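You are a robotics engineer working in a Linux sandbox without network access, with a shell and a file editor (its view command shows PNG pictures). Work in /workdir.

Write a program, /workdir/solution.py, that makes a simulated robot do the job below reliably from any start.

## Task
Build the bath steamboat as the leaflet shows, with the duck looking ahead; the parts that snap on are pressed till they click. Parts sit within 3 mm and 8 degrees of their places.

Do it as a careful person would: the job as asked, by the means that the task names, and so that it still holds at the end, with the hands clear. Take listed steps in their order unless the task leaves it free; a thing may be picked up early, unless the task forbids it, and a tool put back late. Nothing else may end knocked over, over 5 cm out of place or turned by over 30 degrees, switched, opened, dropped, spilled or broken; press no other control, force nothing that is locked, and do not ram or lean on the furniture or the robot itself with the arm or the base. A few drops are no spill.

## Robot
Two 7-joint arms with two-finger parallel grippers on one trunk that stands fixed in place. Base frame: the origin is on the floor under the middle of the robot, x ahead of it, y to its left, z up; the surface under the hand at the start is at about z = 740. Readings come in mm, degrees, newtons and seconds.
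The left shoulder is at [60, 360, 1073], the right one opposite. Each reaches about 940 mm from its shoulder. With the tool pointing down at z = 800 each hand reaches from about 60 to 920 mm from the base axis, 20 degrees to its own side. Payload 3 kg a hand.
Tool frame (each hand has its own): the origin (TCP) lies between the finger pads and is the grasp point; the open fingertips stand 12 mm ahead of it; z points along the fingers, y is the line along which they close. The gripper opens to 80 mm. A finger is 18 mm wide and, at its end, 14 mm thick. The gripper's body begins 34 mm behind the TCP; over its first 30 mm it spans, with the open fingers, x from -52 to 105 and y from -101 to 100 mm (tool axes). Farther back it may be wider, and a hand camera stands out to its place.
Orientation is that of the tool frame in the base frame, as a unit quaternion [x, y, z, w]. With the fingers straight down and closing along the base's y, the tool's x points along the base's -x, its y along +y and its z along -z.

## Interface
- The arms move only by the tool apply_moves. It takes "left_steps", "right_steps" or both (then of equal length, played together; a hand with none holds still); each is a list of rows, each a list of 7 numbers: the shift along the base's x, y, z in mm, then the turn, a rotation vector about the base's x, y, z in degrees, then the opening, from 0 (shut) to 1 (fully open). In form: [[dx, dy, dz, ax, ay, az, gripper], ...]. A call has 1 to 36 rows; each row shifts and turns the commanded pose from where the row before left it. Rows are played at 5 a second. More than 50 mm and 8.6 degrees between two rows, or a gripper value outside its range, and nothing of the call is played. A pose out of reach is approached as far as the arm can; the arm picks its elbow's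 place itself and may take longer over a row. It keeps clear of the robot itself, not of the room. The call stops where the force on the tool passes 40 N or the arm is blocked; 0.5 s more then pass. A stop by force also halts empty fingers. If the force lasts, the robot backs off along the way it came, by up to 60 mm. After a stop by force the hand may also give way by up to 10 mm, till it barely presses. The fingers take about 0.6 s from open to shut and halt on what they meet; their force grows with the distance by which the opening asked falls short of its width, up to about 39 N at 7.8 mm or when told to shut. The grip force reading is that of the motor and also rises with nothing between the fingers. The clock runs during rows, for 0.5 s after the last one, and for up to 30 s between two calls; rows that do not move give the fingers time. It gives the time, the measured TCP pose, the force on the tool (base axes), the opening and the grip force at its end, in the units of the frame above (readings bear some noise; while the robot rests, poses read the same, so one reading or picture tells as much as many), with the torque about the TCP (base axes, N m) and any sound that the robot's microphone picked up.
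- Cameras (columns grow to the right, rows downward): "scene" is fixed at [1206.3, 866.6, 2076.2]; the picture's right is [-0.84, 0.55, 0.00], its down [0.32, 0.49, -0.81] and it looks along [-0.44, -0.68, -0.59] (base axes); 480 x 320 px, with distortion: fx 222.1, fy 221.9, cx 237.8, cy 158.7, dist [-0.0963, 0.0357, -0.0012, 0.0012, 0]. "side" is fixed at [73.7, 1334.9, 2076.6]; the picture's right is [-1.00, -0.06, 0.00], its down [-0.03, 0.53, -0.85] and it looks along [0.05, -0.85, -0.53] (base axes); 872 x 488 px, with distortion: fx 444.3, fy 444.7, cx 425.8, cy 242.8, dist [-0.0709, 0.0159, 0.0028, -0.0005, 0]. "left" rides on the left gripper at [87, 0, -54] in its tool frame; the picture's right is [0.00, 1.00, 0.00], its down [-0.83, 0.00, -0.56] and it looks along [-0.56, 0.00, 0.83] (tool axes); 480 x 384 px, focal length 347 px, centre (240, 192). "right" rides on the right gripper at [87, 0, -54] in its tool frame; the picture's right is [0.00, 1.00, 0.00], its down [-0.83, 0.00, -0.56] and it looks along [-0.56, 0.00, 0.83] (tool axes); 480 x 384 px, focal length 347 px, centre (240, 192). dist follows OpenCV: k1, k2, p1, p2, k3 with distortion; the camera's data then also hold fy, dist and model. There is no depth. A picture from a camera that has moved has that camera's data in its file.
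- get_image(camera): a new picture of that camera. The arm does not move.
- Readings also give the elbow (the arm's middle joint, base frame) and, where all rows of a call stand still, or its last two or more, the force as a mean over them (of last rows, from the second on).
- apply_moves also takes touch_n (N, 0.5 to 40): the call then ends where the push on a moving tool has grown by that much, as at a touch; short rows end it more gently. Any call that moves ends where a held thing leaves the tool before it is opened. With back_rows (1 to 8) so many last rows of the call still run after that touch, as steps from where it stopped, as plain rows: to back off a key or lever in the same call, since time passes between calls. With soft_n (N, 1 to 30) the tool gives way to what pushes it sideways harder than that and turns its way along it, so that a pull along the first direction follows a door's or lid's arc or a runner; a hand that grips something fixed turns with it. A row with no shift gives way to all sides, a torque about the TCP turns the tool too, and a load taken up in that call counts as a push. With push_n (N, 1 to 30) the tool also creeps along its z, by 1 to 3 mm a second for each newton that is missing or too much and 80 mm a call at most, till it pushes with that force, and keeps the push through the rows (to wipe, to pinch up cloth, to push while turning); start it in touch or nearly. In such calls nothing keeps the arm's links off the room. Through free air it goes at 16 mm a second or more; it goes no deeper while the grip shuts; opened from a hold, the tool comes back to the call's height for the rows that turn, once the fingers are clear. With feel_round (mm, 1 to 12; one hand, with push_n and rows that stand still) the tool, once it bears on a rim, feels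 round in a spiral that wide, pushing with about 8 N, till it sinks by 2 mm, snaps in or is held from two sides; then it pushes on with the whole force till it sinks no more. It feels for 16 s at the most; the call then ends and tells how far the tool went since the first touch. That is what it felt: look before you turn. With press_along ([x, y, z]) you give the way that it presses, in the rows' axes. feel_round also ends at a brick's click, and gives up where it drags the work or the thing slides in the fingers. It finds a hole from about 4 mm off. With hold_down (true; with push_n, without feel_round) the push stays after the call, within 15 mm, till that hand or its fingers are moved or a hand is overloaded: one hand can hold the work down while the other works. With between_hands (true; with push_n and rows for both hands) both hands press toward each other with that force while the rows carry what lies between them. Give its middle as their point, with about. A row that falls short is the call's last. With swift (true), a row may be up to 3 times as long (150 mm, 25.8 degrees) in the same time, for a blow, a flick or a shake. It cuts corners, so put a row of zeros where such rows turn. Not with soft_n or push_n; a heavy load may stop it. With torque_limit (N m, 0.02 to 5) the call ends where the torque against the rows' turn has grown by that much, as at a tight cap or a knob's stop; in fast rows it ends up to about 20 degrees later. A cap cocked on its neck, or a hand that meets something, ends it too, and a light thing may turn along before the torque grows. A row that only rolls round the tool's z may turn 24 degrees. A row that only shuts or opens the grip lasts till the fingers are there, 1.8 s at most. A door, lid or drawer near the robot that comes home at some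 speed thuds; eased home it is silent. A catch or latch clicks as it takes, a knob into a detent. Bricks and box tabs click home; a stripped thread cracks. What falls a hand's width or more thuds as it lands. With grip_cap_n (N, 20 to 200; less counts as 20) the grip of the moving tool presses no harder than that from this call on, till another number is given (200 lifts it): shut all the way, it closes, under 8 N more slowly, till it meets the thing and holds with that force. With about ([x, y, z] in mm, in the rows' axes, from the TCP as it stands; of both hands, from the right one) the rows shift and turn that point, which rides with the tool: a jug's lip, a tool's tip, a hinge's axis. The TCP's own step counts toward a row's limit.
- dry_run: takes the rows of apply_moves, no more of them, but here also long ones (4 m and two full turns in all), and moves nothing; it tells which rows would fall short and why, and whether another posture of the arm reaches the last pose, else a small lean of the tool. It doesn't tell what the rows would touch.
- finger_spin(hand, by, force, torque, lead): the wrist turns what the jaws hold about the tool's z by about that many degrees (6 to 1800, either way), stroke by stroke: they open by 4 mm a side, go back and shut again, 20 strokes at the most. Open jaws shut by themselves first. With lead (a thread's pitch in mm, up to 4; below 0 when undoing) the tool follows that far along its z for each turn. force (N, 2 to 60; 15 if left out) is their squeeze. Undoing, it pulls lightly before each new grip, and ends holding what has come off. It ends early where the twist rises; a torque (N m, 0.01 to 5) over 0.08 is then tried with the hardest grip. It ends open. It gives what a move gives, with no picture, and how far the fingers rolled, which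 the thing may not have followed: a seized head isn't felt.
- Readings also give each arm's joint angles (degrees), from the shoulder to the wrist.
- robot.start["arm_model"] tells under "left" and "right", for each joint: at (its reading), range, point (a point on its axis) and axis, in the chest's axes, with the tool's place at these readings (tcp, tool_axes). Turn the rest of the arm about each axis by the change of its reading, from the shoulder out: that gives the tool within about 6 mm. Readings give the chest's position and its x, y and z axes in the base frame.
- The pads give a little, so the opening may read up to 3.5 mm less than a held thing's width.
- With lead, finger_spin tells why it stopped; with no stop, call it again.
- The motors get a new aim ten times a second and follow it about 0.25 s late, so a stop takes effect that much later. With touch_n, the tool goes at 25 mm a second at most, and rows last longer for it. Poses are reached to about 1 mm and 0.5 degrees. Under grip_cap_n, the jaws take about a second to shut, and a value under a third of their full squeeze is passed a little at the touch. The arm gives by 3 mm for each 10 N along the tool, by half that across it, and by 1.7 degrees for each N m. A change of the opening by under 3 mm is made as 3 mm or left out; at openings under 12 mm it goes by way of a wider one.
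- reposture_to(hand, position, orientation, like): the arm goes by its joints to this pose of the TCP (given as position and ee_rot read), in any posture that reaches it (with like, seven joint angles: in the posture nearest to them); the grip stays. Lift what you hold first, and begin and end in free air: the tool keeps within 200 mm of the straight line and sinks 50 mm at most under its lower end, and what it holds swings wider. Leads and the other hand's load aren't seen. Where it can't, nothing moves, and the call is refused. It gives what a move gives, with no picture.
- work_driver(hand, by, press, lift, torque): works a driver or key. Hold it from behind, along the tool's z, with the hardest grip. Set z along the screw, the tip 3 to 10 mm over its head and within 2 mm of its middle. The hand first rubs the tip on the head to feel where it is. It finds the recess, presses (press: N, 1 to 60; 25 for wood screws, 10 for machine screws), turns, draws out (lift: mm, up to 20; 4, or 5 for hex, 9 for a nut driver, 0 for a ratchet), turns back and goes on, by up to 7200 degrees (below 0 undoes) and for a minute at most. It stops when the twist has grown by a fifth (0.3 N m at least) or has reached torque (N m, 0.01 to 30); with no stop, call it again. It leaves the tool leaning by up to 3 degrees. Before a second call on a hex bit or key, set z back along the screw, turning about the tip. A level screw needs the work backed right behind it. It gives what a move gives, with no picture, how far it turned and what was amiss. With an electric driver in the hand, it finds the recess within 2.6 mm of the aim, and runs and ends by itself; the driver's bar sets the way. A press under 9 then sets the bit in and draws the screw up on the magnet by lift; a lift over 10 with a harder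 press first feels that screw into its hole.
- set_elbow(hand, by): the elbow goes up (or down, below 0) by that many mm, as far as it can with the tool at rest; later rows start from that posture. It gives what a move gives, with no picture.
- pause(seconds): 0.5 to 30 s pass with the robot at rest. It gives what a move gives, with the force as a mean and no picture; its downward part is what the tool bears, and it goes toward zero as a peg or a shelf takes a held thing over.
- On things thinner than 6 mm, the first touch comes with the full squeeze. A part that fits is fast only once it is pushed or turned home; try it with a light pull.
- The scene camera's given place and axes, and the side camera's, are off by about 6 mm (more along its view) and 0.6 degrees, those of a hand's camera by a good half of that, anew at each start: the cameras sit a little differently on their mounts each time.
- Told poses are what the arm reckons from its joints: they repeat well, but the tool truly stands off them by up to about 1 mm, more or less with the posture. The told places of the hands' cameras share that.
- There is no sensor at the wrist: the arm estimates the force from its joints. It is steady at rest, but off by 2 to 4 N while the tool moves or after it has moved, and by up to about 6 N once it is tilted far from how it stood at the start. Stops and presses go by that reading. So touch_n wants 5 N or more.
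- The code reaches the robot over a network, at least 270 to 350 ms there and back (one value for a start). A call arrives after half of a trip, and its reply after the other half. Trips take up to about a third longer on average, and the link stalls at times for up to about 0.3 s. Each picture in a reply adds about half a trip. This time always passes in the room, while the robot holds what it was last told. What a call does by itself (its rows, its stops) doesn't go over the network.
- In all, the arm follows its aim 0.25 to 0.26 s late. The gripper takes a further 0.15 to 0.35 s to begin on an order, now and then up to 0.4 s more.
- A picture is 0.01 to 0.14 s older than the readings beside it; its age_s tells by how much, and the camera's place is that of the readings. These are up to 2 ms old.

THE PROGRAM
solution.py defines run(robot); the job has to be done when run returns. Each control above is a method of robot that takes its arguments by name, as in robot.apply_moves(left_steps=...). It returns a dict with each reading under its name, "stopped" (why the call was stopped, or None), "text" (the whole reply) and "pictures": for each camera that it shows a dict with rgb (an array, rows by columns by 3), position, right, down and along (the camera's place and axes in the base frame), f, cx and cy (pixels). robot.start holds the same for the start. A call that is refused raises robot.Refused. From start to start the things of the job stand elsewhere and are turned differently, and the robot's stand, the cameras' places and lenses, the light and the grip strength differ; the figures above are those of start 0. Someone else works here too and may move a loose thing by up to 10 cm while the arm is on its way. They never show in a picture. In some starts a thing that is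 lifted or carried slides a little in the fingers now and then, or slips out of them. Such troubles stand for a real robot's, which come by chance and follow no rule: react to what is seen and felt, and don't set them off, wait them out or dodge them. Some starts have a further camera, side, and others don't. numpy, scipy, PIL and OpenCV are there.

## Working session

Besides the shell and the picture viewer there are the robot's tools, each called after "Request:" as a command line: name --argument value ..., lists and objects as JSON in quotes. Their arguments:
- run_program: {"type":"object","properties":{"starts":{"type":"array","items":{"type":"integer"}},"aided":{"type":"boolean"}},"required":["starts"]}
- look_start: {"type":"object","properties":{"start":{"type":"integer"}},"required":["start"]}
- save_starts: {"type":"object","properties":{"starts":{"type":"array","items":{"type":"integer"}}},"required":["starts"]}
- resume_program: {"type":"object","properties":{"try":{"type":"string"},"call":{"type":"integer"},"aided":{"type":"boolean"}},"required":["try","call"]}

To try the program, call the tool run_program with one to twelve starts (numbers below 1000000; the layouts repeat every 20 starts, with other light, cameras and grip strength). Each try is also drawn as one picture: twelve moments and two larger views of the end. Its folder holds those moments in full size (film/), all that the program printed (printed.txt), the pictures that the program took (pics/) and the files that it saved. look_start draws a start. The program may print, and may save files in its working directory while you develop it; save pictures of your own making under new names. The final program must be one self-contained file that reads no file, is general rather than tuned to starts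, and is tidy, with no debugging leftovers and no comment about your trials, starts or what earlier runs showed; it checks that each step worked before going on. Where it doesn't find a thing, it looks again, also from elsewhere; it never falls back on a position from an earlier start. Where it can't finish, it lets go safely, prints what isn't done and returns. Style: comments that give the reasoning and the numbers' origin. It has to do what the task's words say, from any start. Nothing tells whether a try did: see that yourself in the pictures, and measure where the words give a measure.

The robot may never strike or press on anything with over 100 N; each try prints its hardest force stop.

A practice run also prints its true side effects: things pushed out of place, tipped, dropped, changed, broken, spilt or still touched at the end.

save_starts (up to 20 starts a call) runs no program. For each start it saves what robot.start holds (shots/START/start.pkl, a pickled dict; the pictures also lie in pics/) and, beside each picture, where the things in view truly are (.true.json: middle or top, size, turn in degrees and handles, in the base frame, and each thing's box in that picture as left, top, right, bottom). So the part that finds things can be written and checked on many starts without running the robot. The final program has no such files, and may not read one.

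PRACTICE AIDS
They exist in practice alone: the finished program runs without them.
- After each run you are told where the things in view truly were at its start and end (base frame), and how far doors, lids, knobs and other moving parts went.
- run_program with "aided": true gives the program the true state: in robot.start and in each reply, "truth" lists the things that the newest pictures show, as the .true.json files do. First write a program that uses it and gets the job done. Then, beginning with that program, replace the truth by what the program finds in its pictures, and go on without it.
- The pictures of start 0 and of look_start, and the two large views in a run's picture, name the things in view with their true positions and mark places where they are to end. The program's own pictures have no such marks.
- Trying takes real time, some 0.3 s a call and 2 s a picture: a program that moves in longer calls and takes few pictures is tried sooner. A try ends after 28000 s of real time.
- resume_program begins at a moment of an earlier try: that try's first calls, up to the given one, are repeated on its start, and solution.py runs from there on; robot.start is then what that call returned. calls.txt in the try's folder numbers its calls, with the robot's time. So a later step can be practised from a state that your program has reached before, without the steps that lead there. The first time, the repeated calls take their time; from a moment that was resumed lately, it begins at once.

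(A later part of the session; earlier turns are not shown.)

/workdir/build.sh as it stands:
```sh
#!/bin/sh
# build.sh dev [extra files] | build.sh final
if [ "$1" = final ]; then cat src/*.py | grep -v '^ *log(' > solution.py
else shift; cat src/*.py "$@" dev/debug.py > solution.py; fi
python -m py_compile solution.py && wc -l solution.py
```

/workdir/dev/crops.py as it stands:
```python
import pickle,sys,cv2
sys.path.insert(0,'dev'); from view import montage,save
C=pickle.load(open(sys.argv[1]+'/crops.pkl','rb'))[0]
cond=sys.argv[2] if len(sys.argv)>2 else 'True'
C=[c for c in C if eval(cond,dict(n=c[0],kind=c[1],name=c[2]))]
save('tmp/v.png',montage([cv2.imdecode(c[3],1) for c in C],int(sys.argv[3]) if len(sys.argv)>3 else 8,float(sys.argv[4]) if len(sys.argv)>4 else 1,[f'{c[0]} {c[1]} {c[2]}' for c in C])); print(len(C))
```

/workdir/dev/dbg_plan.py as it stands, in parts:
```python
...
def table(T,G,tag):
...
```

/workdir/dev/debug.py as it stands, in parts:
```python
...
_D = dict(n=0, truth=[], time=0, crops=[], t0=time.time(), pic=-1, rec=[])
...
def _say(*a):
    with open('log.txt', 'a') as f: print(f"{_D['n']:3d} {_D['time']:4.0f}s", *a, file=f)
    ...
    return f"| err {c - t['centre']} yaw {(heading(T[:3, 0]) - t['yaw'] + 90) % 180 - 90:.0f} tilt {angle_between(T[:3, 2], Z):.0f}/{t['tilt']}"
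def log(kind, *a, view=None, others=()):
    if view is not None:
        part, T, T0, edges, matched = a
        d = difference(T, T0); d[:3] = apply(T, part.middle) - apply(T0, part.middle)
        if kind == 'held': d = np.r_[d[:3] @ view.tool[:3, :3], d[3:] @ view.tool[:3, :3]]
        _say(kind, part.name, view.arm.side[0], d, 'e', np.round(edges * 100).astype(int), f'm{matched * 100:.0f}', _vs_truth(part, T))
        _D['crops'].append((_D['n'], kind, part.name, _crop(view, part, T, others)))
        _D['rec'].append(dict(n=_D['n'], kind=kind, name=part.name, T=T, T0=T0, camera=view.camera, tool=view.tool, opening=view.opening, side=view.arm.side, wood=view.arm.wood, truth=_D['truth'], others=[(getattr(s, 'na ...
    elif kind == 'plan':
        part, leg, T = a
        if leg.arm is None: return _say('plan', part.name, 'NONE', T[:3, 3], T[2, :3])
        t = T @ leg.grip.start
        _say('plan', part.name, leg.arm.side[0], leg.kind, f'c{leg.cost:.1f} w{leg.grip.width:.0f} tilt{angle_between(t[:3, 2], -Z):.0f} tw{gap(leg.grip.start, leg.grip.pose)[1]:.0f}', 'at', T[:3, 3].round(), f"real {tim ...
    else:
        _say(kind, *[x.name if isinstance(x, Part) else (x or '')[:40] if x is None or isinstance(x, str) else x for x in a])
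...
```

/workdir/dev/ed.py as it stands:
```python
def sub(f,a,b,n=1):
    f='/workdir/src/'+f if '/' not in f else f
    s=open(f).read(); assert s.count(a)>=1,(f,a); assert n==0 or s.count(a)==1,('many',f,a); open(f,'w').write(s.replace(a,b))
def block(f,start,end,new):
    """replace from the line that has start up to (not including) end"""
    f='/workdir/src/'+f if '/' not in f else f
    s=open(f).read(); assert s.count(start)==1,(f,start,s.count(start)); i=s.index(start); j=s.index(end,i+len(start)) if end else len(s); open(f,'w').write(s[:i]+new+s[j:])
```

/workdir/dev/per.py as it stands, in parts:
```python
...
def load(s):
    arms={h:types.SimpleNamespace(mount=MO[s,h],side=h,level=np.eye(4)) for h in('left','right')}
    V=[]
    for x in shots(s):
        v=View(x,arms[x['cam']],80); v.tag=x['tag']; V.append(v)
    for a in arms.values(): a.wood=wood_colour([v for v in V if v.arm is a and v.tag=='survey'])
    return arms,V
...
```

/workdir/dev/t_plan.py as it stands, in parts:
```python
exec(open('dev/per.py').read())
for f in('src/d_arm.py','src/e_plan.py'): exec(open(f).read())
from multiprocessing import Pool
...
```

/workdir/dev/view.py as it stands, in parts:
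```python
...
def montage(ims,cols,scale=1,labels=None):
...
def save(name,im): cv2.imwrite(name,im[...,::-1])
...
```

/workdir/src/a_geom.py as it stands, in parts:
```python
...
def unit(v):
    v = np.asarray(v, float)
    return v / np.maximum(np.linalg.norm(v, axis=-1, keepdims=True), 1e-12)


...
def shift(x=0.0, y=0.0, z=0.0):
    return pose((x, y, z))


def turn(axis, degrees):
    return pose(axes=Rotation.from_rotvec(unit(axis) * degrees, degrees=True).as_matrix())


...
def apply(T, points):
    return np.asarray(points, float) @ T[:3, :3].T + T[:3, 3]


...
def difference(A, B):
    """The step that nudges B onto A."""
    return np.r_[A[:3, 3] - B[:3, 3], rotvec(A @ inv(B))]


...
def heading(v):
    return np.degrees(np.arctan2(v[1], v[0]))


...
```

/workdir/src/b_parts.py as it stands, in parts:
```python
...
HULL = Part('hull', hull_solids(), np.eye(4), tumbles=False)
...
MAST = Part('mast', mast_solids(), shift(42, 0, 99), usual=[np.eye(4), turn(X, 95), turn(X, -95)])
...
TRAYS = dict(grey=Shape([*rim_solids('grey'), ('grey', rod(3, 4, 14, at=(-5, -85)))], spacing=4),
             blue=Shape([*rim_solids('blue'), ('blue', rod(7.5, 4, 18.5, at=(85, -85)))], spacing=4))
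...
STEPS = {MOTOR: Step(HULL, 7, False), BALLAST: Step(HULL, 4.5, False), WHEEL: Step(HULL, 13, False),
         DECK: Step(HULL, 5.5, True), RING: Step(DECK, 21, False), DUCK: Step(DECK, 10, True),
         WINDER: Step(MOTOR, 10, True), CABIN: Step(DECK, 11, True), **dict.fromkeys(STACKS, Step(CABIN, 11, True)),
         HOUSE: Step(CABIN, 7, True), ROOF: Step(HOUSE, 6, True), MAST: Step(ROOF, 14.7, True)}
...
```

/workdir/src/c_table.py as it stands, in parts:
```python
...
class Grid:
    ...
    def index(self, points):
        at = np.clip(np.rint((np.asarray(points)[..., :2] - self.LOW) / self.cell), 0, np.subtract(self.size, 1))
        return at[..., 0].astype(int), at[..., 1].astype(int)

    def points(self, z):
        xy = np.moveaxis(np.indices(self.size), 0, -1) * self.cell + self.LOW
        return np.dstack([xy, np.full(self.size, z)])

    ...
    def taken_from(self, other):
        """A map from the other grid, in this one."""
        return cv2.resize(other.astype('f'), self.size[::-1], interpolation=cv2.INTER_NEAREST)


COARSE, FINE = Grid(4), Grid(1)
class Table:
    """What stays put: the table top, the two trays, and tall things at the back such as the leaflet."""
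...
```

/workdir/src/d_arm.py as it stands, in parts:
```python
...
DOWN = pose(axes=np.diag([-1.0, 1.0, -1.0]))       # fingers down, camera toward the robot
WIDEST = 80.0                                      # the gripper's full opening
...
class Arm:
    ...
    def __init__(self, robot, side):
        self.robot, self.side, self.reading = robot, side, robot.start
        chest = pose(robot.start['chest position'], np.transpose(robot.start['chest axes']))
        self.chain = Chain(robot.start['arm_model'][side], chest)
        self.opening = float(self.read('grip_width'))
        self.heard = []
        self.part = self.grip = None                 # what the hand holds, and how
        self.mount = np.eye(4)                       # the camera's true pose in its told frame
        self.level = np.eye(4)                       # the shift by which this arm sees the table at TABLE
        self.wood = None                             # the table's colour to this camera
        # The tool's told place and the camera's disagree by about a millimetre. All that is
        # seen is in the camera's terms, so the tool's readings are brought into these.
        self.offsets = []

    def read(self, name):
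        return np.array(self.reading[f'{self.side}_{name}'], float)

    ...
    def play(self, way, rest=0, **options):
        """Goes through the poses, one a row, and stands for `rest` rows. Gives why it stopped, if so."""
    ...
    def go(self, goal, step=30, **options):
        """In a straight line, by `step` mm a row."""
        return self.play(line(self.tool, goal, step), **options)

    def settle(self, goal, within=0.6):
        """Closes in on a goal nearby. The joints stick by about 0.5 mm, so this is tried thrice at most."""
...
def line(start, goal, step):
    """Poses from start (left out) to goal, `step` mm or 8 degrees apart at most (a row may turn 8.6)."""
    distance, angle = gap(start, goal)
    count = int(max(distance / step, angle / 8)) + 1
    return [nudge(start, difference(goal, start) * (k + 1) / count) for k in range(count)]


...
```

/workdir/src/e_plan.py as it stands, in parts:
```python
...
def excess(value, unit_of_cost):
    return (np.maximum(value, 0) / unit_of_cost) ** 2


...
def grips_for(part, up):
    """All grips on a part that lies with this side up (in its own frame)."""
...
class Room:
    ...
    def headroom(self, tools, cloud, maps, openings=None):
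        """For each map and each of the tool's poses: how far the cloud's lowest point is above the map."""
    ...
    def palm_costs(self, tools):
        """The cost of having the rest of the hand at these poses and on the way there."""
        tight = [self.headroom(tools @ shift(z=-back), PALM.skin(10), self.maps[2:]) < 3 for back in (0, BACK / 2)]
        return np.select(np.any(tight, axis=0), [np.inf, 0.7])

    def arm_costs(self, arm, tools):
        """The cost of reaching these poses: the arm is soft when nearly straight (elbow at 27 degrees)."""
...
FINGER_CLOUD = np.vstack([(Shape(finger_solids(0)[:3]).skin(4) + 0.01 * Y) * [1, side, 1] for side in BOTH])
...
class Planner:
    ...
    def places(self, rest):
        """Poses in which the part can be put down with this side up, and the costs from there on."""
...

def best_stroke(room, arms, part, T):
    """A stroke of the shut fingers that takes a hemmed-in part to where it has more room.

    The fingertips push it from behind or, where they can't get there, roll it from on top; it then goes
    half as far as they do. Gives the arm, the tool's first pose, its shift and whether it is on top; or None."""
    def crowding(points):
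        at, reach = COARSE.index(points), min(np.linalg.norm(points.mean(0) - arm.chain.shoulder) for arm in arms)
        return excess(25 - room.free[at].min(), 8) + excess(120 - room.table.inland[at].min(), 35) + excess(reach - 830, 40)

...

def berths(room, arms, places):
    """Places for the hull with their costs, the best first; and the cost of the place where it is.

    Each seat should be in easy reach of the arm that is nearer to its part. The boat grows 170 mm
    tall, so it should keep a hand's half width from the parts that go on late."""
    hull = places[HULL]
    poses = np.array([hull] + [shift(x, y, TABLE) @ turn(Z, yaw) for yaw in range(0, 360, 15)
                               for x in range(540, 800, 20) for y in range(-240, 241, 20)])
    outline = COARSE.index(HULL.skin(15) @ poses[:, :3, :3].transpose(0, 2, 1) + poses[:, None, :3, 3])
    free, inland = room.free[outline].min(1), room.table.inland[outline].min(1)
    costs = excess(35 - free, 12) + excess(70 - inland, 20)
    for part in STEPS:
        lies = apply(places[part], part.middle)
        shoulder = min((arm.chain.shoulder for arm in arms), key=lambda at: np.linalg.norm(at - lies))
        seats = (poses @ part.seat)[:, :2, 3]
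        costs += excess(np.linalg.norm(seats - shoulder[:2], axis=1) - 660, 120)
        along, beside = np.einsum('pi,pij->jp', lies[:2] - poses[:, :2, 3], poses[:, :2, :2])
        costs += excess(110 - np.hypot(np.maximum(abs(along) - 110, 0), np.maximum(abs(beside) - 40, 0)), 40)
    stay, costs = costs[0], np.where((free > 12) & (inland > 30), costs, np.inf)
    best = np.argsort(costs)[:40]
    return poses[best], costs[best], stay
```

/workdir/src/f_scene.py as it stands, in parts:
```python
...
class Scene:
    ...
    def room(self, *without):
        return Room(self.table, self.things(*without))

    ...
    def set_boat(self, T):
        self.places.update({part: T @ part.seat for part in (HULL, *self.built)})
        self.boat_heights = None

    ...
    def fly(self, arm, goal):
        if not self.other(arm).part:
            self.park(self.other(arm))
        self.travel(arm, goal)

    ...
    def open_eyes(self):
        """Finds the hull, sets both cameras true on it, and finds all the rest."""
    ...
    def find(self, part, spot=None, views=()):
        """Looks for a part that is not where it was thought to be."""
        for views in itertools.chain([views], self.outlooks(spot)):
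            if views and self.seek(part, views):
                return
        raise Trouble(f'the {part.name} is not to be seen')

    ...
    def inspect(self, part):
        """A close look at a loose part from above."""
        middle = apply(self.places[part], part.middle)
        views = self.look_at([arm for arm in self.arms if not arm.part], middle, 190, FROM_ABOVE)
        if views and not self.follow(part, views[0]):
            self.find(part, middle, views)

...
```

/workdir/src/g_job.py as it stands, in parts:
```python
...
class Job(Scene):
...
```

```bash
cd /workdir && for s in 0 1 5 9; do echo == $s; cut -c1-200 runs/014_start$s/log.txt; done; python - <<'E'
exec(open('dev/ed.py').read())
sub('d_arm.py',"self.opening = float(self.read('grip_width'))","self.opening = WIDEST")
E
```

```text
== 0
 32   95s follow mast r [ 0.1  0.   0.7 -0.6  4.7  0.3] e [71 74 71] m81 | err [-0.7  1.6  0.1] yaw -1 tilt 95/95
 32   95s pickcost inf 12.8 [ 853.3 -366.4  750.1] -78.70096422738276
 34   99s follow mast r [ 0.1 -0.1 -0.3  0.2  0.   0.2] e [72 71 74 71] m83 | err [-0.5  1.5 -0.2] yaw -0 tilt 95/95
 34   99s stroke mast ('right', array([49.,  0.,  0.]), np.False_, np.float64(15.0))
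 37  111s stroke down [ 0.3  0.5 -0.8  0.   0.  -0.2] [ 2.2 -0.2 -0.1]
 38  116s stroke end [49.5  0.9  1.4  0.1 -0.  -0.2] [-0.8  0.1  3.2]
 43  126s follow mast r [ 0.6 -0.  -0.6  0.2 -0.5  0.2] e [74 72] m92 | err [-0.4  1.8 -0.3] yaw -0 tilt 95/95
 43  126s pickcost 6.7 17.76817113035167 [ 894.6 -366.2  745.3] -93.80196816579652
 45  130s follow mast r [-0.1 -0.2 -0.6 -0.1  0.4 -0.1] e [74 74 72] m91 | err [-0.5  1.6 -0.2] yaw -0 tilt 95/95
 45  130s stroke mast 
 45  130s END real 110.3026270866394 cpu 17.049289664
== 1
 32   95s follow mast r [ 0.7 -0.4  0.4  0.2  2.8  0.2] e [68 72 72] m74 | err [-1.1  0.2  0.5] yaw -0 tilt 95/95
 32   95s pickcost inf 12.8 [ 853.9 -390.8  751.5] -81.29817708470749
 34   99s follow mast r [ 0.1 -0.3 -0.1  0.4  0.1  0.3] e [68 68 72 72] m73 | err [-1.1 -0.1  0.4] yaw 0 tilt 95/95
 34   99s stroke mast ('right', array([12.5, 21.7,  0. ]), np.False_, np.float64(15.0))
 38  112s stroke down [ 0.2  0.3  0.3  0.2  0.  -0.2] [ 0.2 -0.1 -1. ]
 39  114s stroke end [12.5 22.   0.2  0.2  0.  -0.2] [-1.1 -0.9 -0.1]
 44  126s follow mast r [ 0.2 -0.1 -0.6  0.7 -3.7  0.2] e [58 63] m62 | err [-2.3  0.2 -6.2] yaw -4 tilt 95/95
 44  126s pickcost inf 12.8 [ 853.7 -390.8  745. ] -78.76313963874189
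 46  130s follow mast r [-0.  -0.  -0.1 -0.1 -0.5  0. ] e [59 59 62] m62 | err [-2.4  0.2 -6.1] yaw -4 tilt 95/95
 46  130s stroke mast 
 46  130s END real 111.71948289871216 cpu 17.983793419
== 5
 31   93s follow mast r [-0.1 -0.5 -1.3 -1.7 -0.5 -1.2] e [67 72] m74 | err [-0.3 -0.6 -0.7] yaw -1 tilt 95/95
 31   93s pickcost inf 12.8 [ 922.7 -481.6  745. ] -124.12249350656825
 33   96s follow mast r [ 0.  -0.  -0.6  0.5  0.4  0.1] e [68 67 72] m75 | err [-0.3 -0.7 -0.7] yaw -1 tilt 95/95
 33   96s stroke mast 
 33   96s END real 83.9765465259552 cpu 13.354271721
== 9
 31   96s follow mast r [0.3 1.2 0.5 1.9 0.7 0.6] e [73 73 73] m94 | err [0.5 0.5 1.1] yaw -0 tilt 95/95
 31   96s pickcost 3.1 6.0 [ 815.5 -474.5  750.1] -101.32515520529729
 33  100s follow mast r [-0.2  0.   0.4  0.2 -0.5 -0. ] e [74 73 73 73] m95 | err [0.4 0.6 1.5] yaw -0 tilt 96/95
 33  100s stroke mast 
 33  100s END real 82.65742206573486 cpu 15.345330251
```

View /workdir/runs/014_start1/film.png

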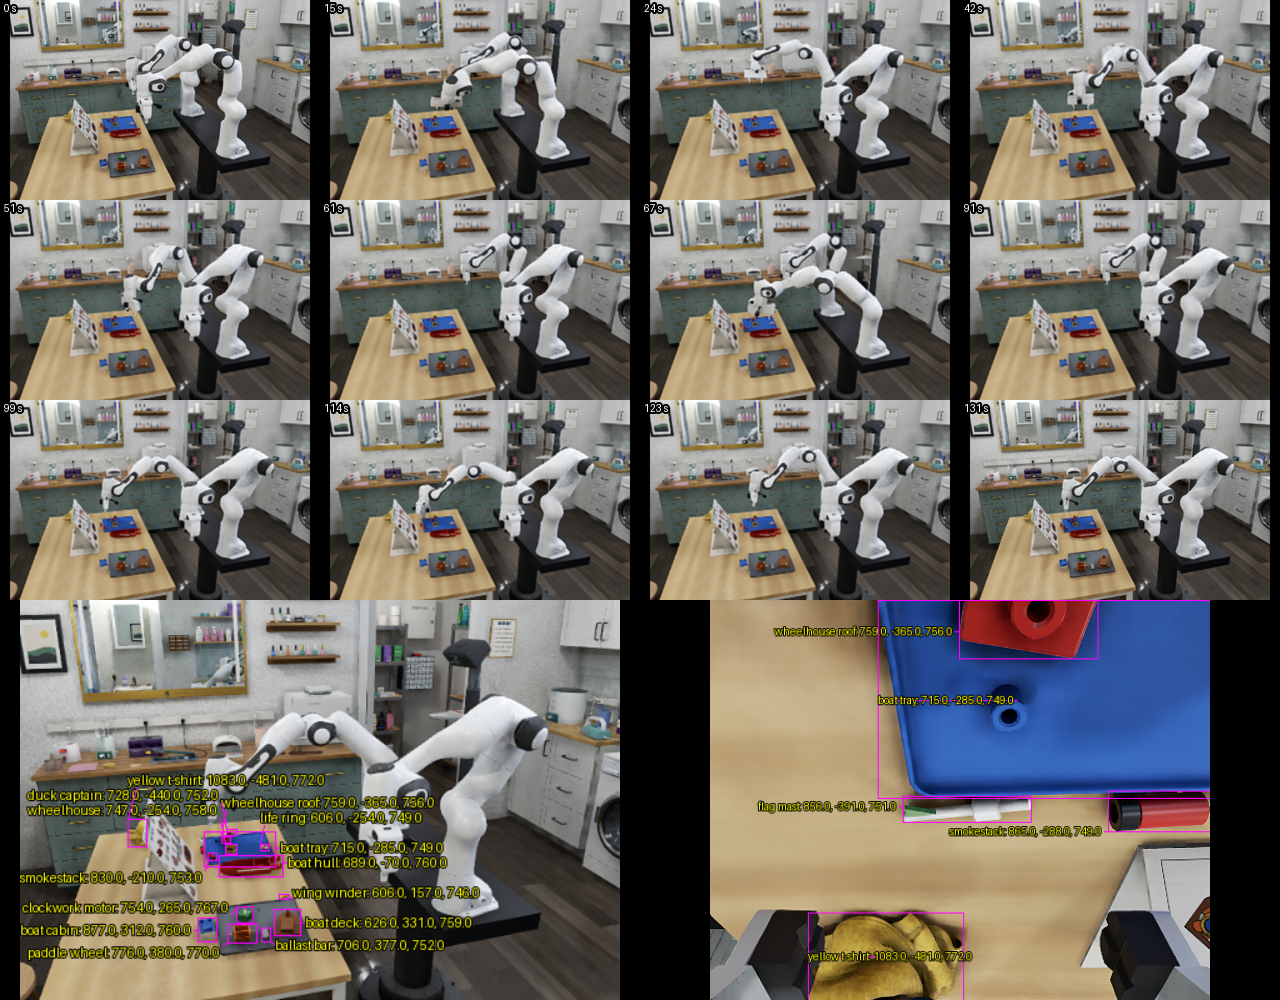

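```bash
cd /workdir && python - <<'E'
exec(open('dev/ed.py').read())
sub('dev/debug.py',"def log(kind, *a, view=None, others=()):\n","""_ALL = [HULL, *STEPS]
def _dump(job):
    d = dict(job.table.__dict__); d['trays'] = [T for _, T in job.table.trays]
    if _D.get('table') is not job.table: pickle.dump({k: v.astype('f2') if k == 'inland' else v.astype('f') if getattr(v, 'dtype', 0) == float else v for k, v in d.items()}, open('table.pkl', 'wb')); _D['table'] = job.table
    _D.setdefault('states', {})[_D['n']] = dict(places={_ALL.index(p): T for p, T in job.places.items()}, built=[_ALL.index(p) for p in job.built], arms=[{k: getattr(a, k) for k in ('mount', 'level', 'wood', 'offsets')} for a in job.arms])
    pickle.dump(_D['states'], open('states.pkl', 'wb'))
def _restore(job, folder, n):
    t = job.table = Table.__new__(Table); t.__dict__ = pickle.load(open(folder + '/table.pkl', 'rb')); t.trays = list(zip(TRAYS.values(), t.trays)); t.inland = t.inland.astype('f')
    S = pickle.load(open(folder + '/states.pkl', 'rb')); n = max(k for k in S if k <= n); s = S[n]
    job.places = {_ALL[k]: T for k, T in s['places'].items()}; job.built = [_ALL[k] for k in s['built']]; job.sights = {p: [] for p in job.places}; job.set_boat(job.places[HULL])
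    for a, d in zip(job.arms, s['arms']): a.__dict__.update(d)
    return n
def log(kind, *a, view=None, others=()):
    if kind == 'state': return _dump(a[0]), _say('state', len(a[0].built))
""")
E
cat > dev/e9.py <<'E'
def run(robot):
    job=Job(robot); job.open_eyes()
    job.inspect(MAST); log('state',job)
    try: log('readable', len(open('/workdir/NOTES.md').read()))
    except Exception as e: log('unreadable', str(e))
    T=job.places[MAST]; c=apply(T,[0,0,22]); arm=job.arms[1]
    if c[0]>900: return
    for k in range(2):
        T=job.places[MAST]; c=apply(T,[0,0,22]); d=unit(np.cross(T[:3,2],Z)); d*=np.sign(d[0]); log('mast',c,heading(T[:3,2]),-T[:3,0])
        if k: d=-d
        lean=6
        frame=shift(*c)@turn(Z,heading(d))@shift(z=6.4)
        best=None
        for spin in (90,270):
            R=turn(Y,lean*(1 if k else -1)*0)@turn(Z,spin)@DOWN
            start=frame@shift(-7,0,0)@R@shift(z=-12)
            cost=job.room().arm_costs(arm,start[None])[0]
            if best is None or cost<best[0]: best=(cost,start)
        start=best[1]; log('cost',best[0])
        if not np.isfinite(best[0]): return
        arm.opening=0; job.fly(arm,shift(z=30)@start); arm.go(shift(z=5)@start,step=8); arm.settle(shift(z=5)@start)
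        log('f0',arm.read('wrist_force'))
        arm.go(shift(z=-4)@start,step=1.5,touch_n=5,rest=1); log('down',difference(arm.tool,start),arm.read('wrist_force'))
        first=shift(z=-3)@arm.tool
        arm.play([first,*line(first,shift(*d*(36 if not k else 12))@first,3)],rest=2); log('end',difference(arm.tool,start),arm.read('wrist_force'))
        arm.go(shift(z=40)@arm.tool,step=8); arm.opening=WIDEST
        job.find(MAST,job.places.pop(MAST)[:3,3]); job.inspect(MAST); T=job.places[MAST]; log('mast',apply(T,[0,0,22]),heading(T[:3,2]),-T[:3,0])
        break
E
./build.sh dev dev/e9.py
```

```text
2003 solution.py
```

Request:
run_program --starts '[1,5,7,11,17]'

```text
start 1: the program ran to its end; ended at 126 s after 43 calls; force stops 0; side effects: none; picture: runs/015_start1/film.png
truly, at the start (base frame, mm): boat hull middle [689.0, -70.0, 760.0], turned -4.0 degrees; ballast bar middle [706.0, 377.0, 752.0], turned -92.0 degrees; clockwork motor middle [754.0, 265.0, 767.0], turned -35.0 degrees; paddle wheel middle [776.0, 380.0, 770.0], turned -92.0 degrees; flag mast middle [855.0, -391.0, 751.0], turned 12.0 degrees; life ring middle [606.0, -254.0, 749.0], turned -139.0 degrees; wing winder middle [606.0, 157.0, 746.0], turned 81.0 degrees; boat deck middle [626.0, 331.0, 759.0], turned -103.0 degrees; boat cabin middle [877.0, 312.0, 760.0], turned 94.0 degrees; smokestack middle [830.0, -210.0, 753.0], turned 103.0 degrees; smokestack middle [865.0, -288.0, 749.0], turned 90.0 degrees; wheelhouse middle [747.0, -254.0, 758.0], turned 65.0 degrees; wheelhouse roof middle [759.0, -365.0, 756.0], turned 169.0 degrees; duck captain middle [728.0, -440.0, 752.0], turned -173.0 degrees; boat tray middle [715.0, -285.0, 749.0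], turned -90.0 degrees; boat fittings tray middle [709.0, 312.0, 746.0], turned -92.0 degrees
truly, at the end (base frame, mm): boat hull middle [689.0, -70.0, 760.0], turned -4.0 degrees; ballast bar middle [706.0, 377.0, 752.0], turned -92.0 degrees; clockwork motor middle [754.0, 265.0, 767.0], turned -35.0 degrees; paddle wheel middle [776.0, 380.0, 770.0], turned -92.0 degrees; flag mast middle [851.0, -394.0, 745.0], turned 13.0 degrees; life ring middle [606.0, -254.0, 749.0], turned -139.0 degrees; wing winder middle [606.0, 157.0, 746.0], turned 81.0 degrees; boat deck middle [626.0, 331.0, 759.0], turned -103.0 degrees; boat cabin middle [877.0, 312.0, 760.0], turned 94.0 degrees; smokestack middle [831.0, -209.0, 753.0], turned 24.0 degrees; smokestack middle [865.0, -288.0, 749.0], turned 90.0 degrees; wheelhouse middle [747.0, -254.0, 758.0], turned 65.0 degrees; wheelhouse roof middle [759.0, -365.0, 756.0], turned 169.0 degrees; duck captain middle [728.0, -440.0, 752.0], turned -173.0 degrees; boat tray middle [715.0, -285.0, 749.0], turned -90.0 degrees; yellow t-shirt middle [1083.0, -481.0, 772.0], its own corners (two of the hem, then the upper outer ends) [[1006.0, -486.0, 742.0], [1076.0, -478.0, 741.0], [1135.0, -575.0, 741.0], [1029.0, -411.0, 741.0]], the middle of its top edge [1174.0, -507.0, 742.0], 20% lying open

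start 5: the program ran to its end; ended at 97 s after 32 calls; force stops 0; side effects: none; picture: runs/015_start5/film.png
truly, at the start (base frame, mm): boat hull middle [703.0, -91.0, 760.0], turned -72.0 degrees; ballast bar middle [704.0, 267.0, 752.0], turned -90.0 degrees; clockwork motor middle [703.0, 182.0, 767.0], turned -90.0 degrees; paddle wheel middle [774.0, 271.0, 770.0], turned -90.0 degrees; life ring middle [604.0, -362.0, 749.0], turned 131.0 degrees; wing winder middle [703.0, 117.0, 758.0], turned -90.0 degrees; boat deck middle [630.0, 200.0, 759.0], turned -90.0 degrees; boat cabin middle [894.0, 199.0, 760.0], turned -103.0 degrees; smokestack middle [859.0, -294.0, 749.0], turned -93.0 degrees; smokestack middle [866.0, -356.0, 749.0], turned -116.0 degrees; wheelhouse middle [710.0, -314.0, 758.0], turned -94.0 degrees; wheelhouse roof middle [662.0, -401.0, 756.0], turned -50.0 degrees; duck captain middle [711.0, -474.0, 756.0], turned 28.0 degrees; boat fittings tray middle [708.0, 202.0, 746.0], turned -90.0 degrees; boat tray middle [706.0, -384.0, 749.0], turned -94.0 degrees
truly, at the end (base frame, mm): boat hull middle [703.0, -91.0, 760.0], turned -72.0 degrees; ballast bar middle [704.0, 267.0, 752.0], turned -90.0 degrees; clockwork motor middle [703.0, 182.0, 767.0], turned -90.0 degrees; paddle wheel middle [774.0, 271.0, 770.0], turned -90.0 degrees; flag mast middle [923.0, -481.0, 745.0], turned -34.0 degrees; life ring middle [604.0, -362.0, 749.0], turned 131.0 degrees; wing winder middle [703.0, 117.0, 758.0], turned -90.0 degrees; boat deck middle [630.0, 200.0, 759.0], turned -90.0 degrees; boat cabin middle [894.0, 199.0, 760.0], turned -103.0 degrees; wheelhouse middle [710.0, -314.0, 758.0], turned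 -94.0 degrees; wheelhouse roof middle [662.0, -401.0, 756.0], turned -50.0 degrees; duck captain middle [711.0, -474.0, 756.0], turned 28.0 degrees; boat tray middle [706.0, -384.0, 749.0], turned -94.0 degrees; yellow t-shirt middle [1082.0, -581.0, 772.0], its own corners (two of the hem, then the upper outer ends) [[1006.0, -586.0, 742.0], [1076.0, -578.0, 741.0], [1135.0, -675.0, 741.0], [1029.0, -511.0, 741.0]], the middle of its top edge [1174.0, -607.0, 742.0], 20% lying open; steamboat leaflet middle [1003.0, -188.0, 873.0], turned -88.0 degrees

start 7: the program ran to its end; ended at 95 s after 30 calls; force stops 0; side effects: none; picture: runs/015_start7/film.png
truly, at the start (base frame, mm): boat hull middle [704.0, 136.0, 760.0], turned 29.0 degrees; ballast bar middle [551.0, 402.0, 748.0], turned 20.0 degrees; clockwork motor middle [708.0, 380.0, 767.0], turned -93.0 degrees; paddle wheel middle [782.0, 466.0, 770.0], turned -93.0 degrees; flag mast middle [918.0, -186.0, 745.0], turned 27.0 degrees; life ring middle [609.0, -124.0, 749.0], turned -161.0 degrees; wing winder middle [750.0, 286.0, 750.0], turned 1.0 degrees; boat deck middle [636.0, 400.0, 759.0], turned -93.0 degrees; boat cabin middle [783.0, 356.0, 764.0], turned -178.0 degrees; smokestack middle [786.0, -182.0, 753.0], turned 42.0 degrees; smokestack middle [829.0, -201.0, 753.0], turned 167.0 degrees; wheelhouse middle [702.0, -127.0, 758.0], turned -52.0 degrees; wheelhouse roof middle [596.0, -199.0, 756.0], turned -176.0 degrees; duck captain middle [709.0, -274.0, 756.0], turned 96.0 degrees; boat tray middle [715.0, -185.0, 749.0], turned -90.0 degrees; boat fittings tray middle [714.0, 400.0, 746.0], turned -93.0 degrees
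truly, at the end (base frame, mm): boat hull middle [704.0, 136.0, 760.0], turned 29.0 degrees; ballast bar middle [551.0, 402.0, 748.0], turned 20.0 degrees; clockwork motor middle [708.0, 380.0, 767.0], turned -93.0 degrees; paddle wheel middle [782.0, 466.0, 770.0], turned -93.0 degrees; flag mast middle [918.0, -186.0, 745.0], turned 27.0 degrees; life ring middle [609.0, -124.0, 749.0], turned -161.0 degrees; wing winder middle [750.0, 286.0, 750.0], turned 1.0 degrees; boat deck middle [636.0, 400.0, 759.0], turned -93.0 degrees; boat cabin middle [783.0, 356.0, 764.0], turned -178.0 degrees; smokestack middle [786.0, -182.0, 753.0], turned 42.0 degrees; smokestack middle [829.0, -201.0, 753.0], turned 167.0 degrees; wheelhouse middle [702.0, -127.0, 758.0], turned -52.0 degrees; wheelhouse roof middle [596.0, -199.0, 756.0], turned -176.0 degrees; duck captain middle [709.0, -274.0, 756.0], turned 96.0 degrees; boat tray middle [715.0, -185.0, 749.0], turned -90.0 degrees; yellow t-shirt middle [1083.0, -381.0, 772.0], its own corners (two of the hem, then the upper outer ends) [[1006.0, -386.0, 742.0], [1076.0, -378.0, 741.0], [1135.0, -475.0, 741.0], [1029.0, -311.0, 741.0]], the middle of its top edge [1174.0, -407.0, 742.0], 20% lying open

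start 11: the program ran to its end; ended at 98 s after 32 calls; force stops 0; side effects: none; picture: runs/015_start11/film.png
truly, at the start (base frame, mm): boat hull middle [714.0, -119.0, 760.0], turned -171.0 degrees; ballast bar middle [710.0, 320.0, 752.0], turned -90.0 degrees; clockwork motor middle [710.0, 235.0, 767.0], turned -90.0 degrees; paddle wheel middle [780.0, 324.0, 770.0], turned -90.0 degrees; flag mast middle [869.0, -371.0, 745.0], turned -144.0 degrees; life ring middle [635.0, -265.0, 749.0], turned -90.0 degrees; wing winder middle [710.0, 170.0, 758.0], turned -90.0 degrees; boat deck middle [637.0, 252.0, 759.0], turned -90.0 degrees; boat cabin middle [805.0, 244.0, 764.0], turned 143.0 degrees; smokestack middle [788.0, -228.0, 753.0], turned -93.0 degrees; smokestack middle [904.0, -280.0, 749.0], turned 112.0 degrees; wheelhouse middle [731.0, -268.0, 758.0], turned 67.0 degrees; wheelhouse roof middle [756.0, -500.0, 752.0], turned 137.0 degrees; duck captain middle [611.0, -447.0, 757.0], turned 38.0 degrees; boat fittings tray middle [715.0, 255.0, 746.0], turned -90.0 degrees; steamboat leaflet middle [1007.0, 70.0, 873.0], turned -92.0 degrees
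truly, at the end (base frame, mm): boat hull middle [714.0, -119.0, 760.0], turned -171.0 degrees; ballast bar middle [710.0, 320.0, 752.0], turned -90.0 degrees; clockwork motor middle [710.0, 235.0, 767.0], turned -90.0 degrees; paddle wheel middle [780.0, 324.0, 770.0], turned -90.0 degrees; flag mast middle [869.0, -371.0, 745.0], turned -144.0 degrees; life ring middle [635.0, -265.0, 749.0], turned -90.0 degrees; wing winder middle [710.0, 170.0, 758.0], turned -90.0 degrees; boat deck middle [637.0, 252.0, 759.0], turned -90.0 degrees; boat cabin middle [805.0, 244.0, 764.0], turned 143.0 degrees; smokestack middle [788.0, -228.0, 753.0], turned -93.0 degrees; smokestack middle [904.0, -280.0, 749.0], turned 112.0 degrees; wheelhouse middle [731.0, -268.0, 758.0], turned 67.0 degrees; wheelhouse roof middle [756.0, -500.0, 752.0], turned 137.0 degrees; duck captain middle [611.0, -447.0, 757.0], turned 38.0 degrees; boat tray middle [715.0, -335.0, 749.0], turned -90.0 degrees; yellow t-shirt middle [1082.0, -531.0, 772.0], its own corners (two of the hem, then the upper outer ends) [[1006.0, -536.0, 742.0], [1076.0, -528.0, 741.0], [1135.0, -625.0, 741.0], [1029.0, -461.0, 741.0]], the middle of its top edge [1174.0, -557.0, 742.0], 20% lying open

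start 17: the program ran to its end; ended at 94 s after 31 calls; force stops 0; side effects: none; picture: runs/015_start17/film.png
truly, at the start (base frame, mm): boat hull middle [734.0, -40.0, 760.0], turned -8.0 degrees; ballast bar middle [710.0, 320.0, 752.0], turned -90.0 degrees; clockwork motor middle [728.0, 238.0, 767.0], turned -125.0 degrees; paddle wheel middle [780.0, 324.0, 770.0], turned -90.0 degrees; flag mast middle [861.0, -406.0, 751.0], turned -10.0 degrees; life ring middle [655.0, -302.0, 749.0], turned -162.0 degrees; wing winder middle [740.0, 181.0, 750.0], turned -103.0 degrees; boat deck middle [637.0, 252.0, 759.0], turned -90.0 degrees; boat cabin middle [805.0, 184.0, 764.0], turned -114.0 degrees; smokestack middle [825.0, -241.0, 753.0], turned 24.0 degrees; smokestack middle [854.0, -174.0, 749.0], turned 83.0 degrees; wheelhouse middle [720.0, -298.0, 758.0], turned 39.0 degrees; wheelhouse roof middle [762.0, -416.0, 756.0], turned 167.0 degrees; duck captain middle [603.0, -448.0, 757.0], turned -111.0 degrees; boat tray middle [715.0, -335.0, 749.0], turned -90.0 degrees; boat fittings tray middle [715.0, 255.0, 746.0], turned -90.0 degrees
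truly, at the end (base frame, mm): boat hull middle [734.0, -40.0, 760.0], turned -8.0 degrees; ballast bar middle [710.0, 320.0, 752.0], turned -90.0 degrees; clockwork motor middle [728.0, 238.0, 767.0], turned -125.0 degrees; paddle wheel middle [780.0, 324.0, 770.0], turned -90.0 degrees; flag mast middle [861.0, -406.0, 751.0], turned -10.0 degrees; life ring middle [655.0, -302.0, 749.0], turned -162.0 degrees; wing winder middle [740.0, 181.0, 750.0], turned -103.0 degrees; boat deck middle [637.0, 252.0, 759.0], turned -90.0 degrees; boat cabin middle [805.0, 184.0, 764.0], turned -114.0 degrees; smokestack middle [825.0, -241.0, 753.0], turned 24.0 degrees; smokestack middle [854.0, -174.0, 749.0], turned 83.0 degrees; wheelhouse middle [720.0, -298.0, 758.0], turned 39.0 degrees; wheelhouse roof middle [762.0, -416.0, 756.0], turned 167.0 degrees; duck captain middle [603.0, -448.0, 757.0], turned -111.0 degrees; boat tray middle [715.0, -335.0, 749.0], turned -90.0 degrees; yellow t-shirt middle [1082.0, -531.0, 772.0], its own corners (two of the hem, then the upper outer ends) [[1006.0, -536.0, 742.0], [1076.0, -528.0, 741.0], [1135.0, -625.0, 741.0], [1029.0, -461.0, 741.0]], the middle of its top edge [1174.0, -557.0, 742.0], 20% lying open
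```

```bash
cd /workdir && for s in 1 5 7 11 17; do echo == $s; cut -c1-200 runs/015_start$s/log.txt; done; ls -la runs/015_start5; python dev/crops.py runs/015_start1 True 4 1.5
```

```text
== 1
 32   98s follow mast r [ 0.7 -0.7  0.   1.2  2.4  0.6] e [69 72 72] m74 
 32   98s state 0
 32   98s readable 2893
 32   98s mast [ 859.9 -376.8  747. ] -81.15446088112178 [-0.8 -0.2  0.5]
 32   98s cost 2.132428597921625
 36  110s f0 [-0.3  0.7 -0.3]
 37  113s down [ 0.7  0.3 -0.8  0.1 -0.1  0.4] [-0.8  0.7  1. ]
 38  114s end [ 7.9  1.4 -1.1  0.1 -0.4  0.4] [-0.2 -0.2  3.5]
 43  126s follow mast r [ 0.4 -0.  -0.2  0.2 -0.2  0. ] e [71 72] m85 
 43  126s mast [ 856.5 -379.8  747.1] -76.8830953298754 [-1.  -0.2 -0.1]
 43  126s END real 117.49471020698547 cpu 17.395010178
== 5
 32   96s follow mast r [ 0.4 -1.  -1.2 -0.8  1.1 -0.8] e [68 72] m73 
 32   96s state 0
 32   96s readable 2893
 32   96s END real 91.14448285102844 cpu 14.307799022
== 7
 30   94s follow mast r [-0.7  1.4 -0.3  2.1  2.2  1.9] e [66 74 70] m73 
 30   94s state 0
 30   94s readable 2893
 30   94s END real 93.28387331962585 cpu 16.194210558
== 11
 32   98s follow mast r [ 0.1 -0.  -0.2  0.7  1.   0.7] e [67 74 70] m82 
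 32   98s state 0
 32   98s readable 2893
 32   98s mast [ 869.4 -386.3  747.4] 120.61910316108346 [ 0.7  0.5 -0.5]
 32   98s cost inf
 32   98s END real 94.49263906478882 cpu 15.082346376
== 17
 31   94s follow mast r [0.  0.3 0.1 2.4 2.3 0.5] e [70 73 71] m78 
 31   94s state 0
 31   94s readable 2893
 31   94s mast [ 872.  -394.8  747. ] -104.11593555465844 [-0.8  0.2  0.6]
 31   94s cost inf
 31   94s END real 82.1877293586731 cpu 14.13351966
total 12580
drwxr-xr-x  4 agent agent     4096 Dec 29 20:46 .
drwxr-xr-x 43 agent agent     4096 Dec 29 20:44 ..
-rw-r--r--  1 agent agent      666 Jan  1  1970 calls.txt
-rw-r--r--  1 agent agent    11697 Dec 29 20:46 crops.pkl
drwxr-xr-x  2 agent agent     4096 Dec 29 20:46 film
-rw-r--r--  1 agent agent  1632142 Jan  1  1970 film.png
-rw-r--r--  1 agent agent      167 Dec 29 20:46 log.txt
drwxr-xr-x  2 agent agent     4096 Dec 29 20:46 pics
-rw-r--r--  1 agent agent        0 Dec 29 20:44 printed.txt
-rw-r--r--  1 agent agent   108643 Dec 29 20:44 solution.py
-rw-r--r--  1 agent agent     3936 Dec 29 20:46 states.pkl
-rw-r--r--  1 agent agent 11095426 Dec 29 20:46 table.pkl
2
```

View /workdir/tmp/v.png

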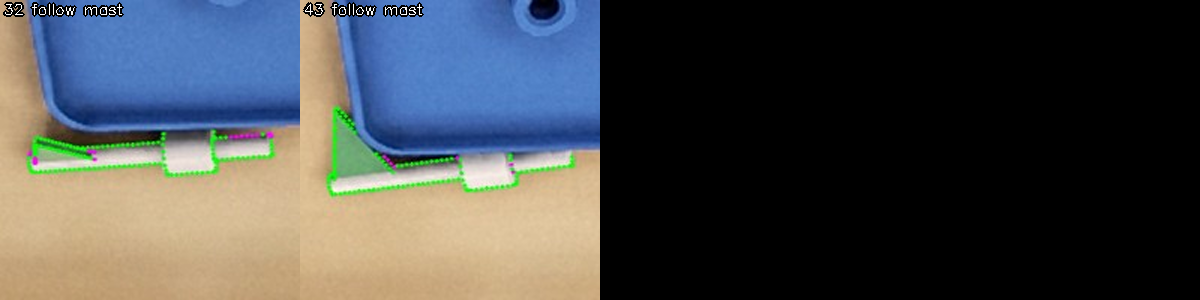

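```bash
cd /workdir && python - <<'E'
exec(open('dev/ed.py').read())
block('e_plan.py','def best_stroke(','def berths(','''def free_runs(tools, ways, points, grow):
    """How far each tool goes along its way till the shut fingertips, grown by so much, meet each of the points."""
    faces = np.array([[-8.8, -14.5, -50], [8.8, 14.5, 12]]) + [[-grow], [grow]]
    local = (points - tools[:, None, :3, 3]) @ tools[:, :3, :3]
    crossings = (local - faces[:, None, None]) / (ways[:, None] @ tools[:, :3, :3] + 1e-9)
    enter, leave = crossings.min(0).max(2), crossings.max(0).min(2)
    return np.where(enter < leave, enter, np.inf)


def best_stroke(room, arms, part, T):
    """A stroke of the shut fingers that pushes a part to where it has more room and is in easier reach.

    A part that is pushed in line with its middle goes about straight. Gives the arm and the tool's
    first and last pose, or None."""
    def crowding(points):
        at = COARSE.index(points)
        reach = min(np.linalg.norm((points.mean(0) - arm.chain.shoulder)[:2]) for arm in arms)
        return (excess(25 - room.free[at], 8).mean() + excess(100 - room.table.inland[at].min(), 35)
                + excess(reach - 740, 60))

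    skin, strokes = apply(T, part.skin(2.5)), []
    middle = skin.mean(0)
    for yaw in range(0, 360, 10):
        way = turn(Z, yaw)[:3, 0]
        path = skin + np.arange(0, 91, 2)[:, None, None] * way
        blocked = np.maximum.accumulate(room.heights[FINE.index(path)] > path[..., 2] + 2.5).mean(1)
        cost, far = min((crowding(path[k]) - crowding(skin) + k / 30 + 1e3 * (blocked[k] > blocked[0] + 0.03), 2 * k)
                        for k in range(10, len(path), 5))
        if cost < 0:
            strokes += [(cost + excess(abs(lean), 35), far, way,
                         shift(*middle) @ turn(Z, yaw) @ shift(y=aside) @ turn(Z, spin) @ turn(Y, lean) @ DOWN)
                        for aside in range(-15, 16, 5) for spin in range(0, 360, 90) for lean in (-36, -24, -12, 0, 12, 24, 36)]
    if not strokes:
        return None
    costs, far, ways, tools = map(np.array, zip(*strokes))

    def moved(by):
        result = tools.copy()
        result[:, :3, 3] += np.clip(by, -200, 200)[:, None] * ways
        return result
    tools[:, 2, 3] += skin[:, 2].min() - (FINGER_CLOUD @ tools[:, 2, :3].T + tools[:, 2, 3]).min(0)
    tools = moved(free_runs(tools, ways, skin, 3 if np.ptp(skin[:, 2]) < 25 else 12).min(1) - 2)
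    tools[:, 2, 3] += 0.7 - np.min([room.headroom(moved(share * (far + 10)), FINGER_CLOUD, room.maps[:1])[0]
                                    for share in np.linspace(0, 1, 7)], axis=0)
    # The tips must get a good bite of the part, and on both sides of its middle or near that.
    runs = free_runs(tools, ways, skin, -2)
    first = runs.min(1)
    levers = np.ma.array((skin - middle) @ np.cross(Z, ways).T, mask=~(runs < first[:, None] + 1.5).T)
    costs += excess(np.maximum(levers.min(0), -levers.max(0)).filled(np.inf), 8) + excess(first - 10, 10)
    some = np.argsort(costs)[:min(1500, np.isfinite(costs).sum())]
    starts, ends = tools[some], moved(first - 2 + far)[some]
    costs = costs[some] + room.palm_costs(starts) + room.palm_costs(ends)
    costs = np.array([costs + np.maximum(room.arm_costs(arm, starts), room.arm_costs(arm, ends)) / 2 for arm in arms])
    if np.isinf(costs.min(initial=np.inf)):
        return None
    arm, k = np.unravel_index(costs.argmin(), costs.shape)
    log('stroke cost', costs.min(), far[some][k], first[some][k])
    return arms[arm], starts[k], ends[k]


''')
E
cat > dev/off.py <<'E'
# offline helper: job with a restored state
import types,sys,os,pickle,glob
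for f in sorted(glob.glob('src/*.py')): exec(open(f).read())
exec(open('dev/debug.py').read())
_say=print
_st=pickle.load(open('shots/0/start.pkl','rb'))
def job_of(run,n=10**6):
    job=Job(types.SimpleNamespace(start=_st)); _restore(job,run,n); return job
def log(kind,*a,**k): print('   ',kind,*[getattr(x,'name',x) for x in a if not isinstance(x,Job)])
def pick_cost(job,room,part,T):
    G=grips_for(part,T[2,:3]); G.pose,G.width=G.start,G.span
    c=(room.costs(job.arms,T[None],G)[:,0]+G.cost).min(0); return round(c.min(),1),round(G.width[c.argmin()],1)
E
cat > dev/t_stroke.py <<'E'
exec(open('dev/off.py').read())
for s in sys.argv[1:]:
    job=job_of('runs/'+s); job.built=list(STEPS)[:-1]; job.set_boat(job.places[HULL]); room=job.room(MAST); T=job.places[MAST]
    for k in range(4):
        t0=time.time(); c=pick_cost(job,room,MAST,T); print(s,apply(T,MAST.middle),round(heading(T[:3,2])),'pick',c,'inland',room.table.inland[COARSE.index(T[:3,3])])
        if c[0]<2.5: break
        st=best_stroke(room,job.arms,MAST,T)
        if not st: print('   NONE'); break
        a,A,B=st; w=B[:3,3]-A[:3,3]; print('    ',a.side,A[:3,3],w,'z',A[:3,2],'x',A[:3,0],f'{time.time()-t0:.1f}s')
        T=shift(*w-8*unit(w))@T
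E
python dev/t_stroke.py 015_start1 015_start5 015_start7 015_start11 015_start17
```

```text
015_start1 [ 853.9 -391.   751.3] -81 pick (np.float64(inf), np.float64(12.8)) inland 97.5
    stroke cost -0.955053706667174 60 7.000000057467691
     right [ 860.6 -335.1  754.6] [  0. -65.   0.] z [ 0.2 -0.  -1. ] x [-1.   0.  -0.2] 2.3s
015_start1 [ 853.9 -448.   751.3] -81 pick (np.float64(3.4), np.float64(15.5)) inland 132.75
    stroke cost 0.2696739168435656 40 9.113789233815808
     right [ 883.  -441.7  755.5] [-44.3 -16.1   0. ] z [ 0.4  0.1 -0.9] x [-0.9 -0.3 -0.4] 1.7s
015_start1 [ 817.1 -461.4  751.3] -81 pick (np.float64(0.6), np.float64(12.8)) inland 164.0
015_start5 [ 923.2 -481.7  744.9] -124 pick (np.float64(inf), np.float64(12.8)) inland 64.0
   NONE
015_start7 [ 918.4 -185.3  745. ] -62 pick (np.float64(inf), np.float64(12.8)) inland 68.0
   NONE
015_start11 [ 869.8 -370.4  745. ] 121 pick (np.float64(5.0), np.float64(6.0)) inland 132.625
    stroke cost -1.4525592697926974 30 7.858291409327754
     right [ 832.4 -330.7  766.9] [ 17.9 -31.1   0. ] z [ 0.2  0.1 -1. ] x [-0.8 -0.5 -0.2] 2.2s
015_start11 [ 883.7 -394.6  745. ] 121 pick (np.float64(3.3), np.float64(14.4)) inland 105.4375
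   NONE
015_start17 [ 860.9 -405.6  751.5] -104 pick (np.float64(4.6), np.float64(6.0)) inland 88.75
    stroke cost 1.6832714684024959 20 20.535381450858804
     right [ 859.7 -355.7  759.6] [  6.7 -37.9   0. ] z [ 0.4  0.1 -0.9] x [-0.9 -0.2 -0.4] 1.3s
015_start17 [ 866.2 -435.7  751.5] -104 pick (np.float64(4.5), np.float64(6.0)) inland 112.6875
   NONE
```

```bash
cd /workdir && cat > dev/maps.py <<'E'
exec(open('dev/off.py').read())
sys.path.insert(0,'dev'); from view import montage,save
ims=[]
for s in sys.argv[1:]:
    job=job_of('runs/'+s); room=job.room(); h=room.heights
    im=np.dstack([np.clip((h-735)*6,0,255),np.clip((h-735)*2,0,255),np.clip(FINE.taken_from(job.table.inland)*1.5,0,200)]).astype(np.uint8)
    ims.append(im[::-1,::-1].copy())
save('tmp/v.png',montage(ims,2,0.45,sys.argv[1:]))
E
python dev/maps.py 015_start5 015_start7 015_start11 015_start17
```

```text
(no output)
```

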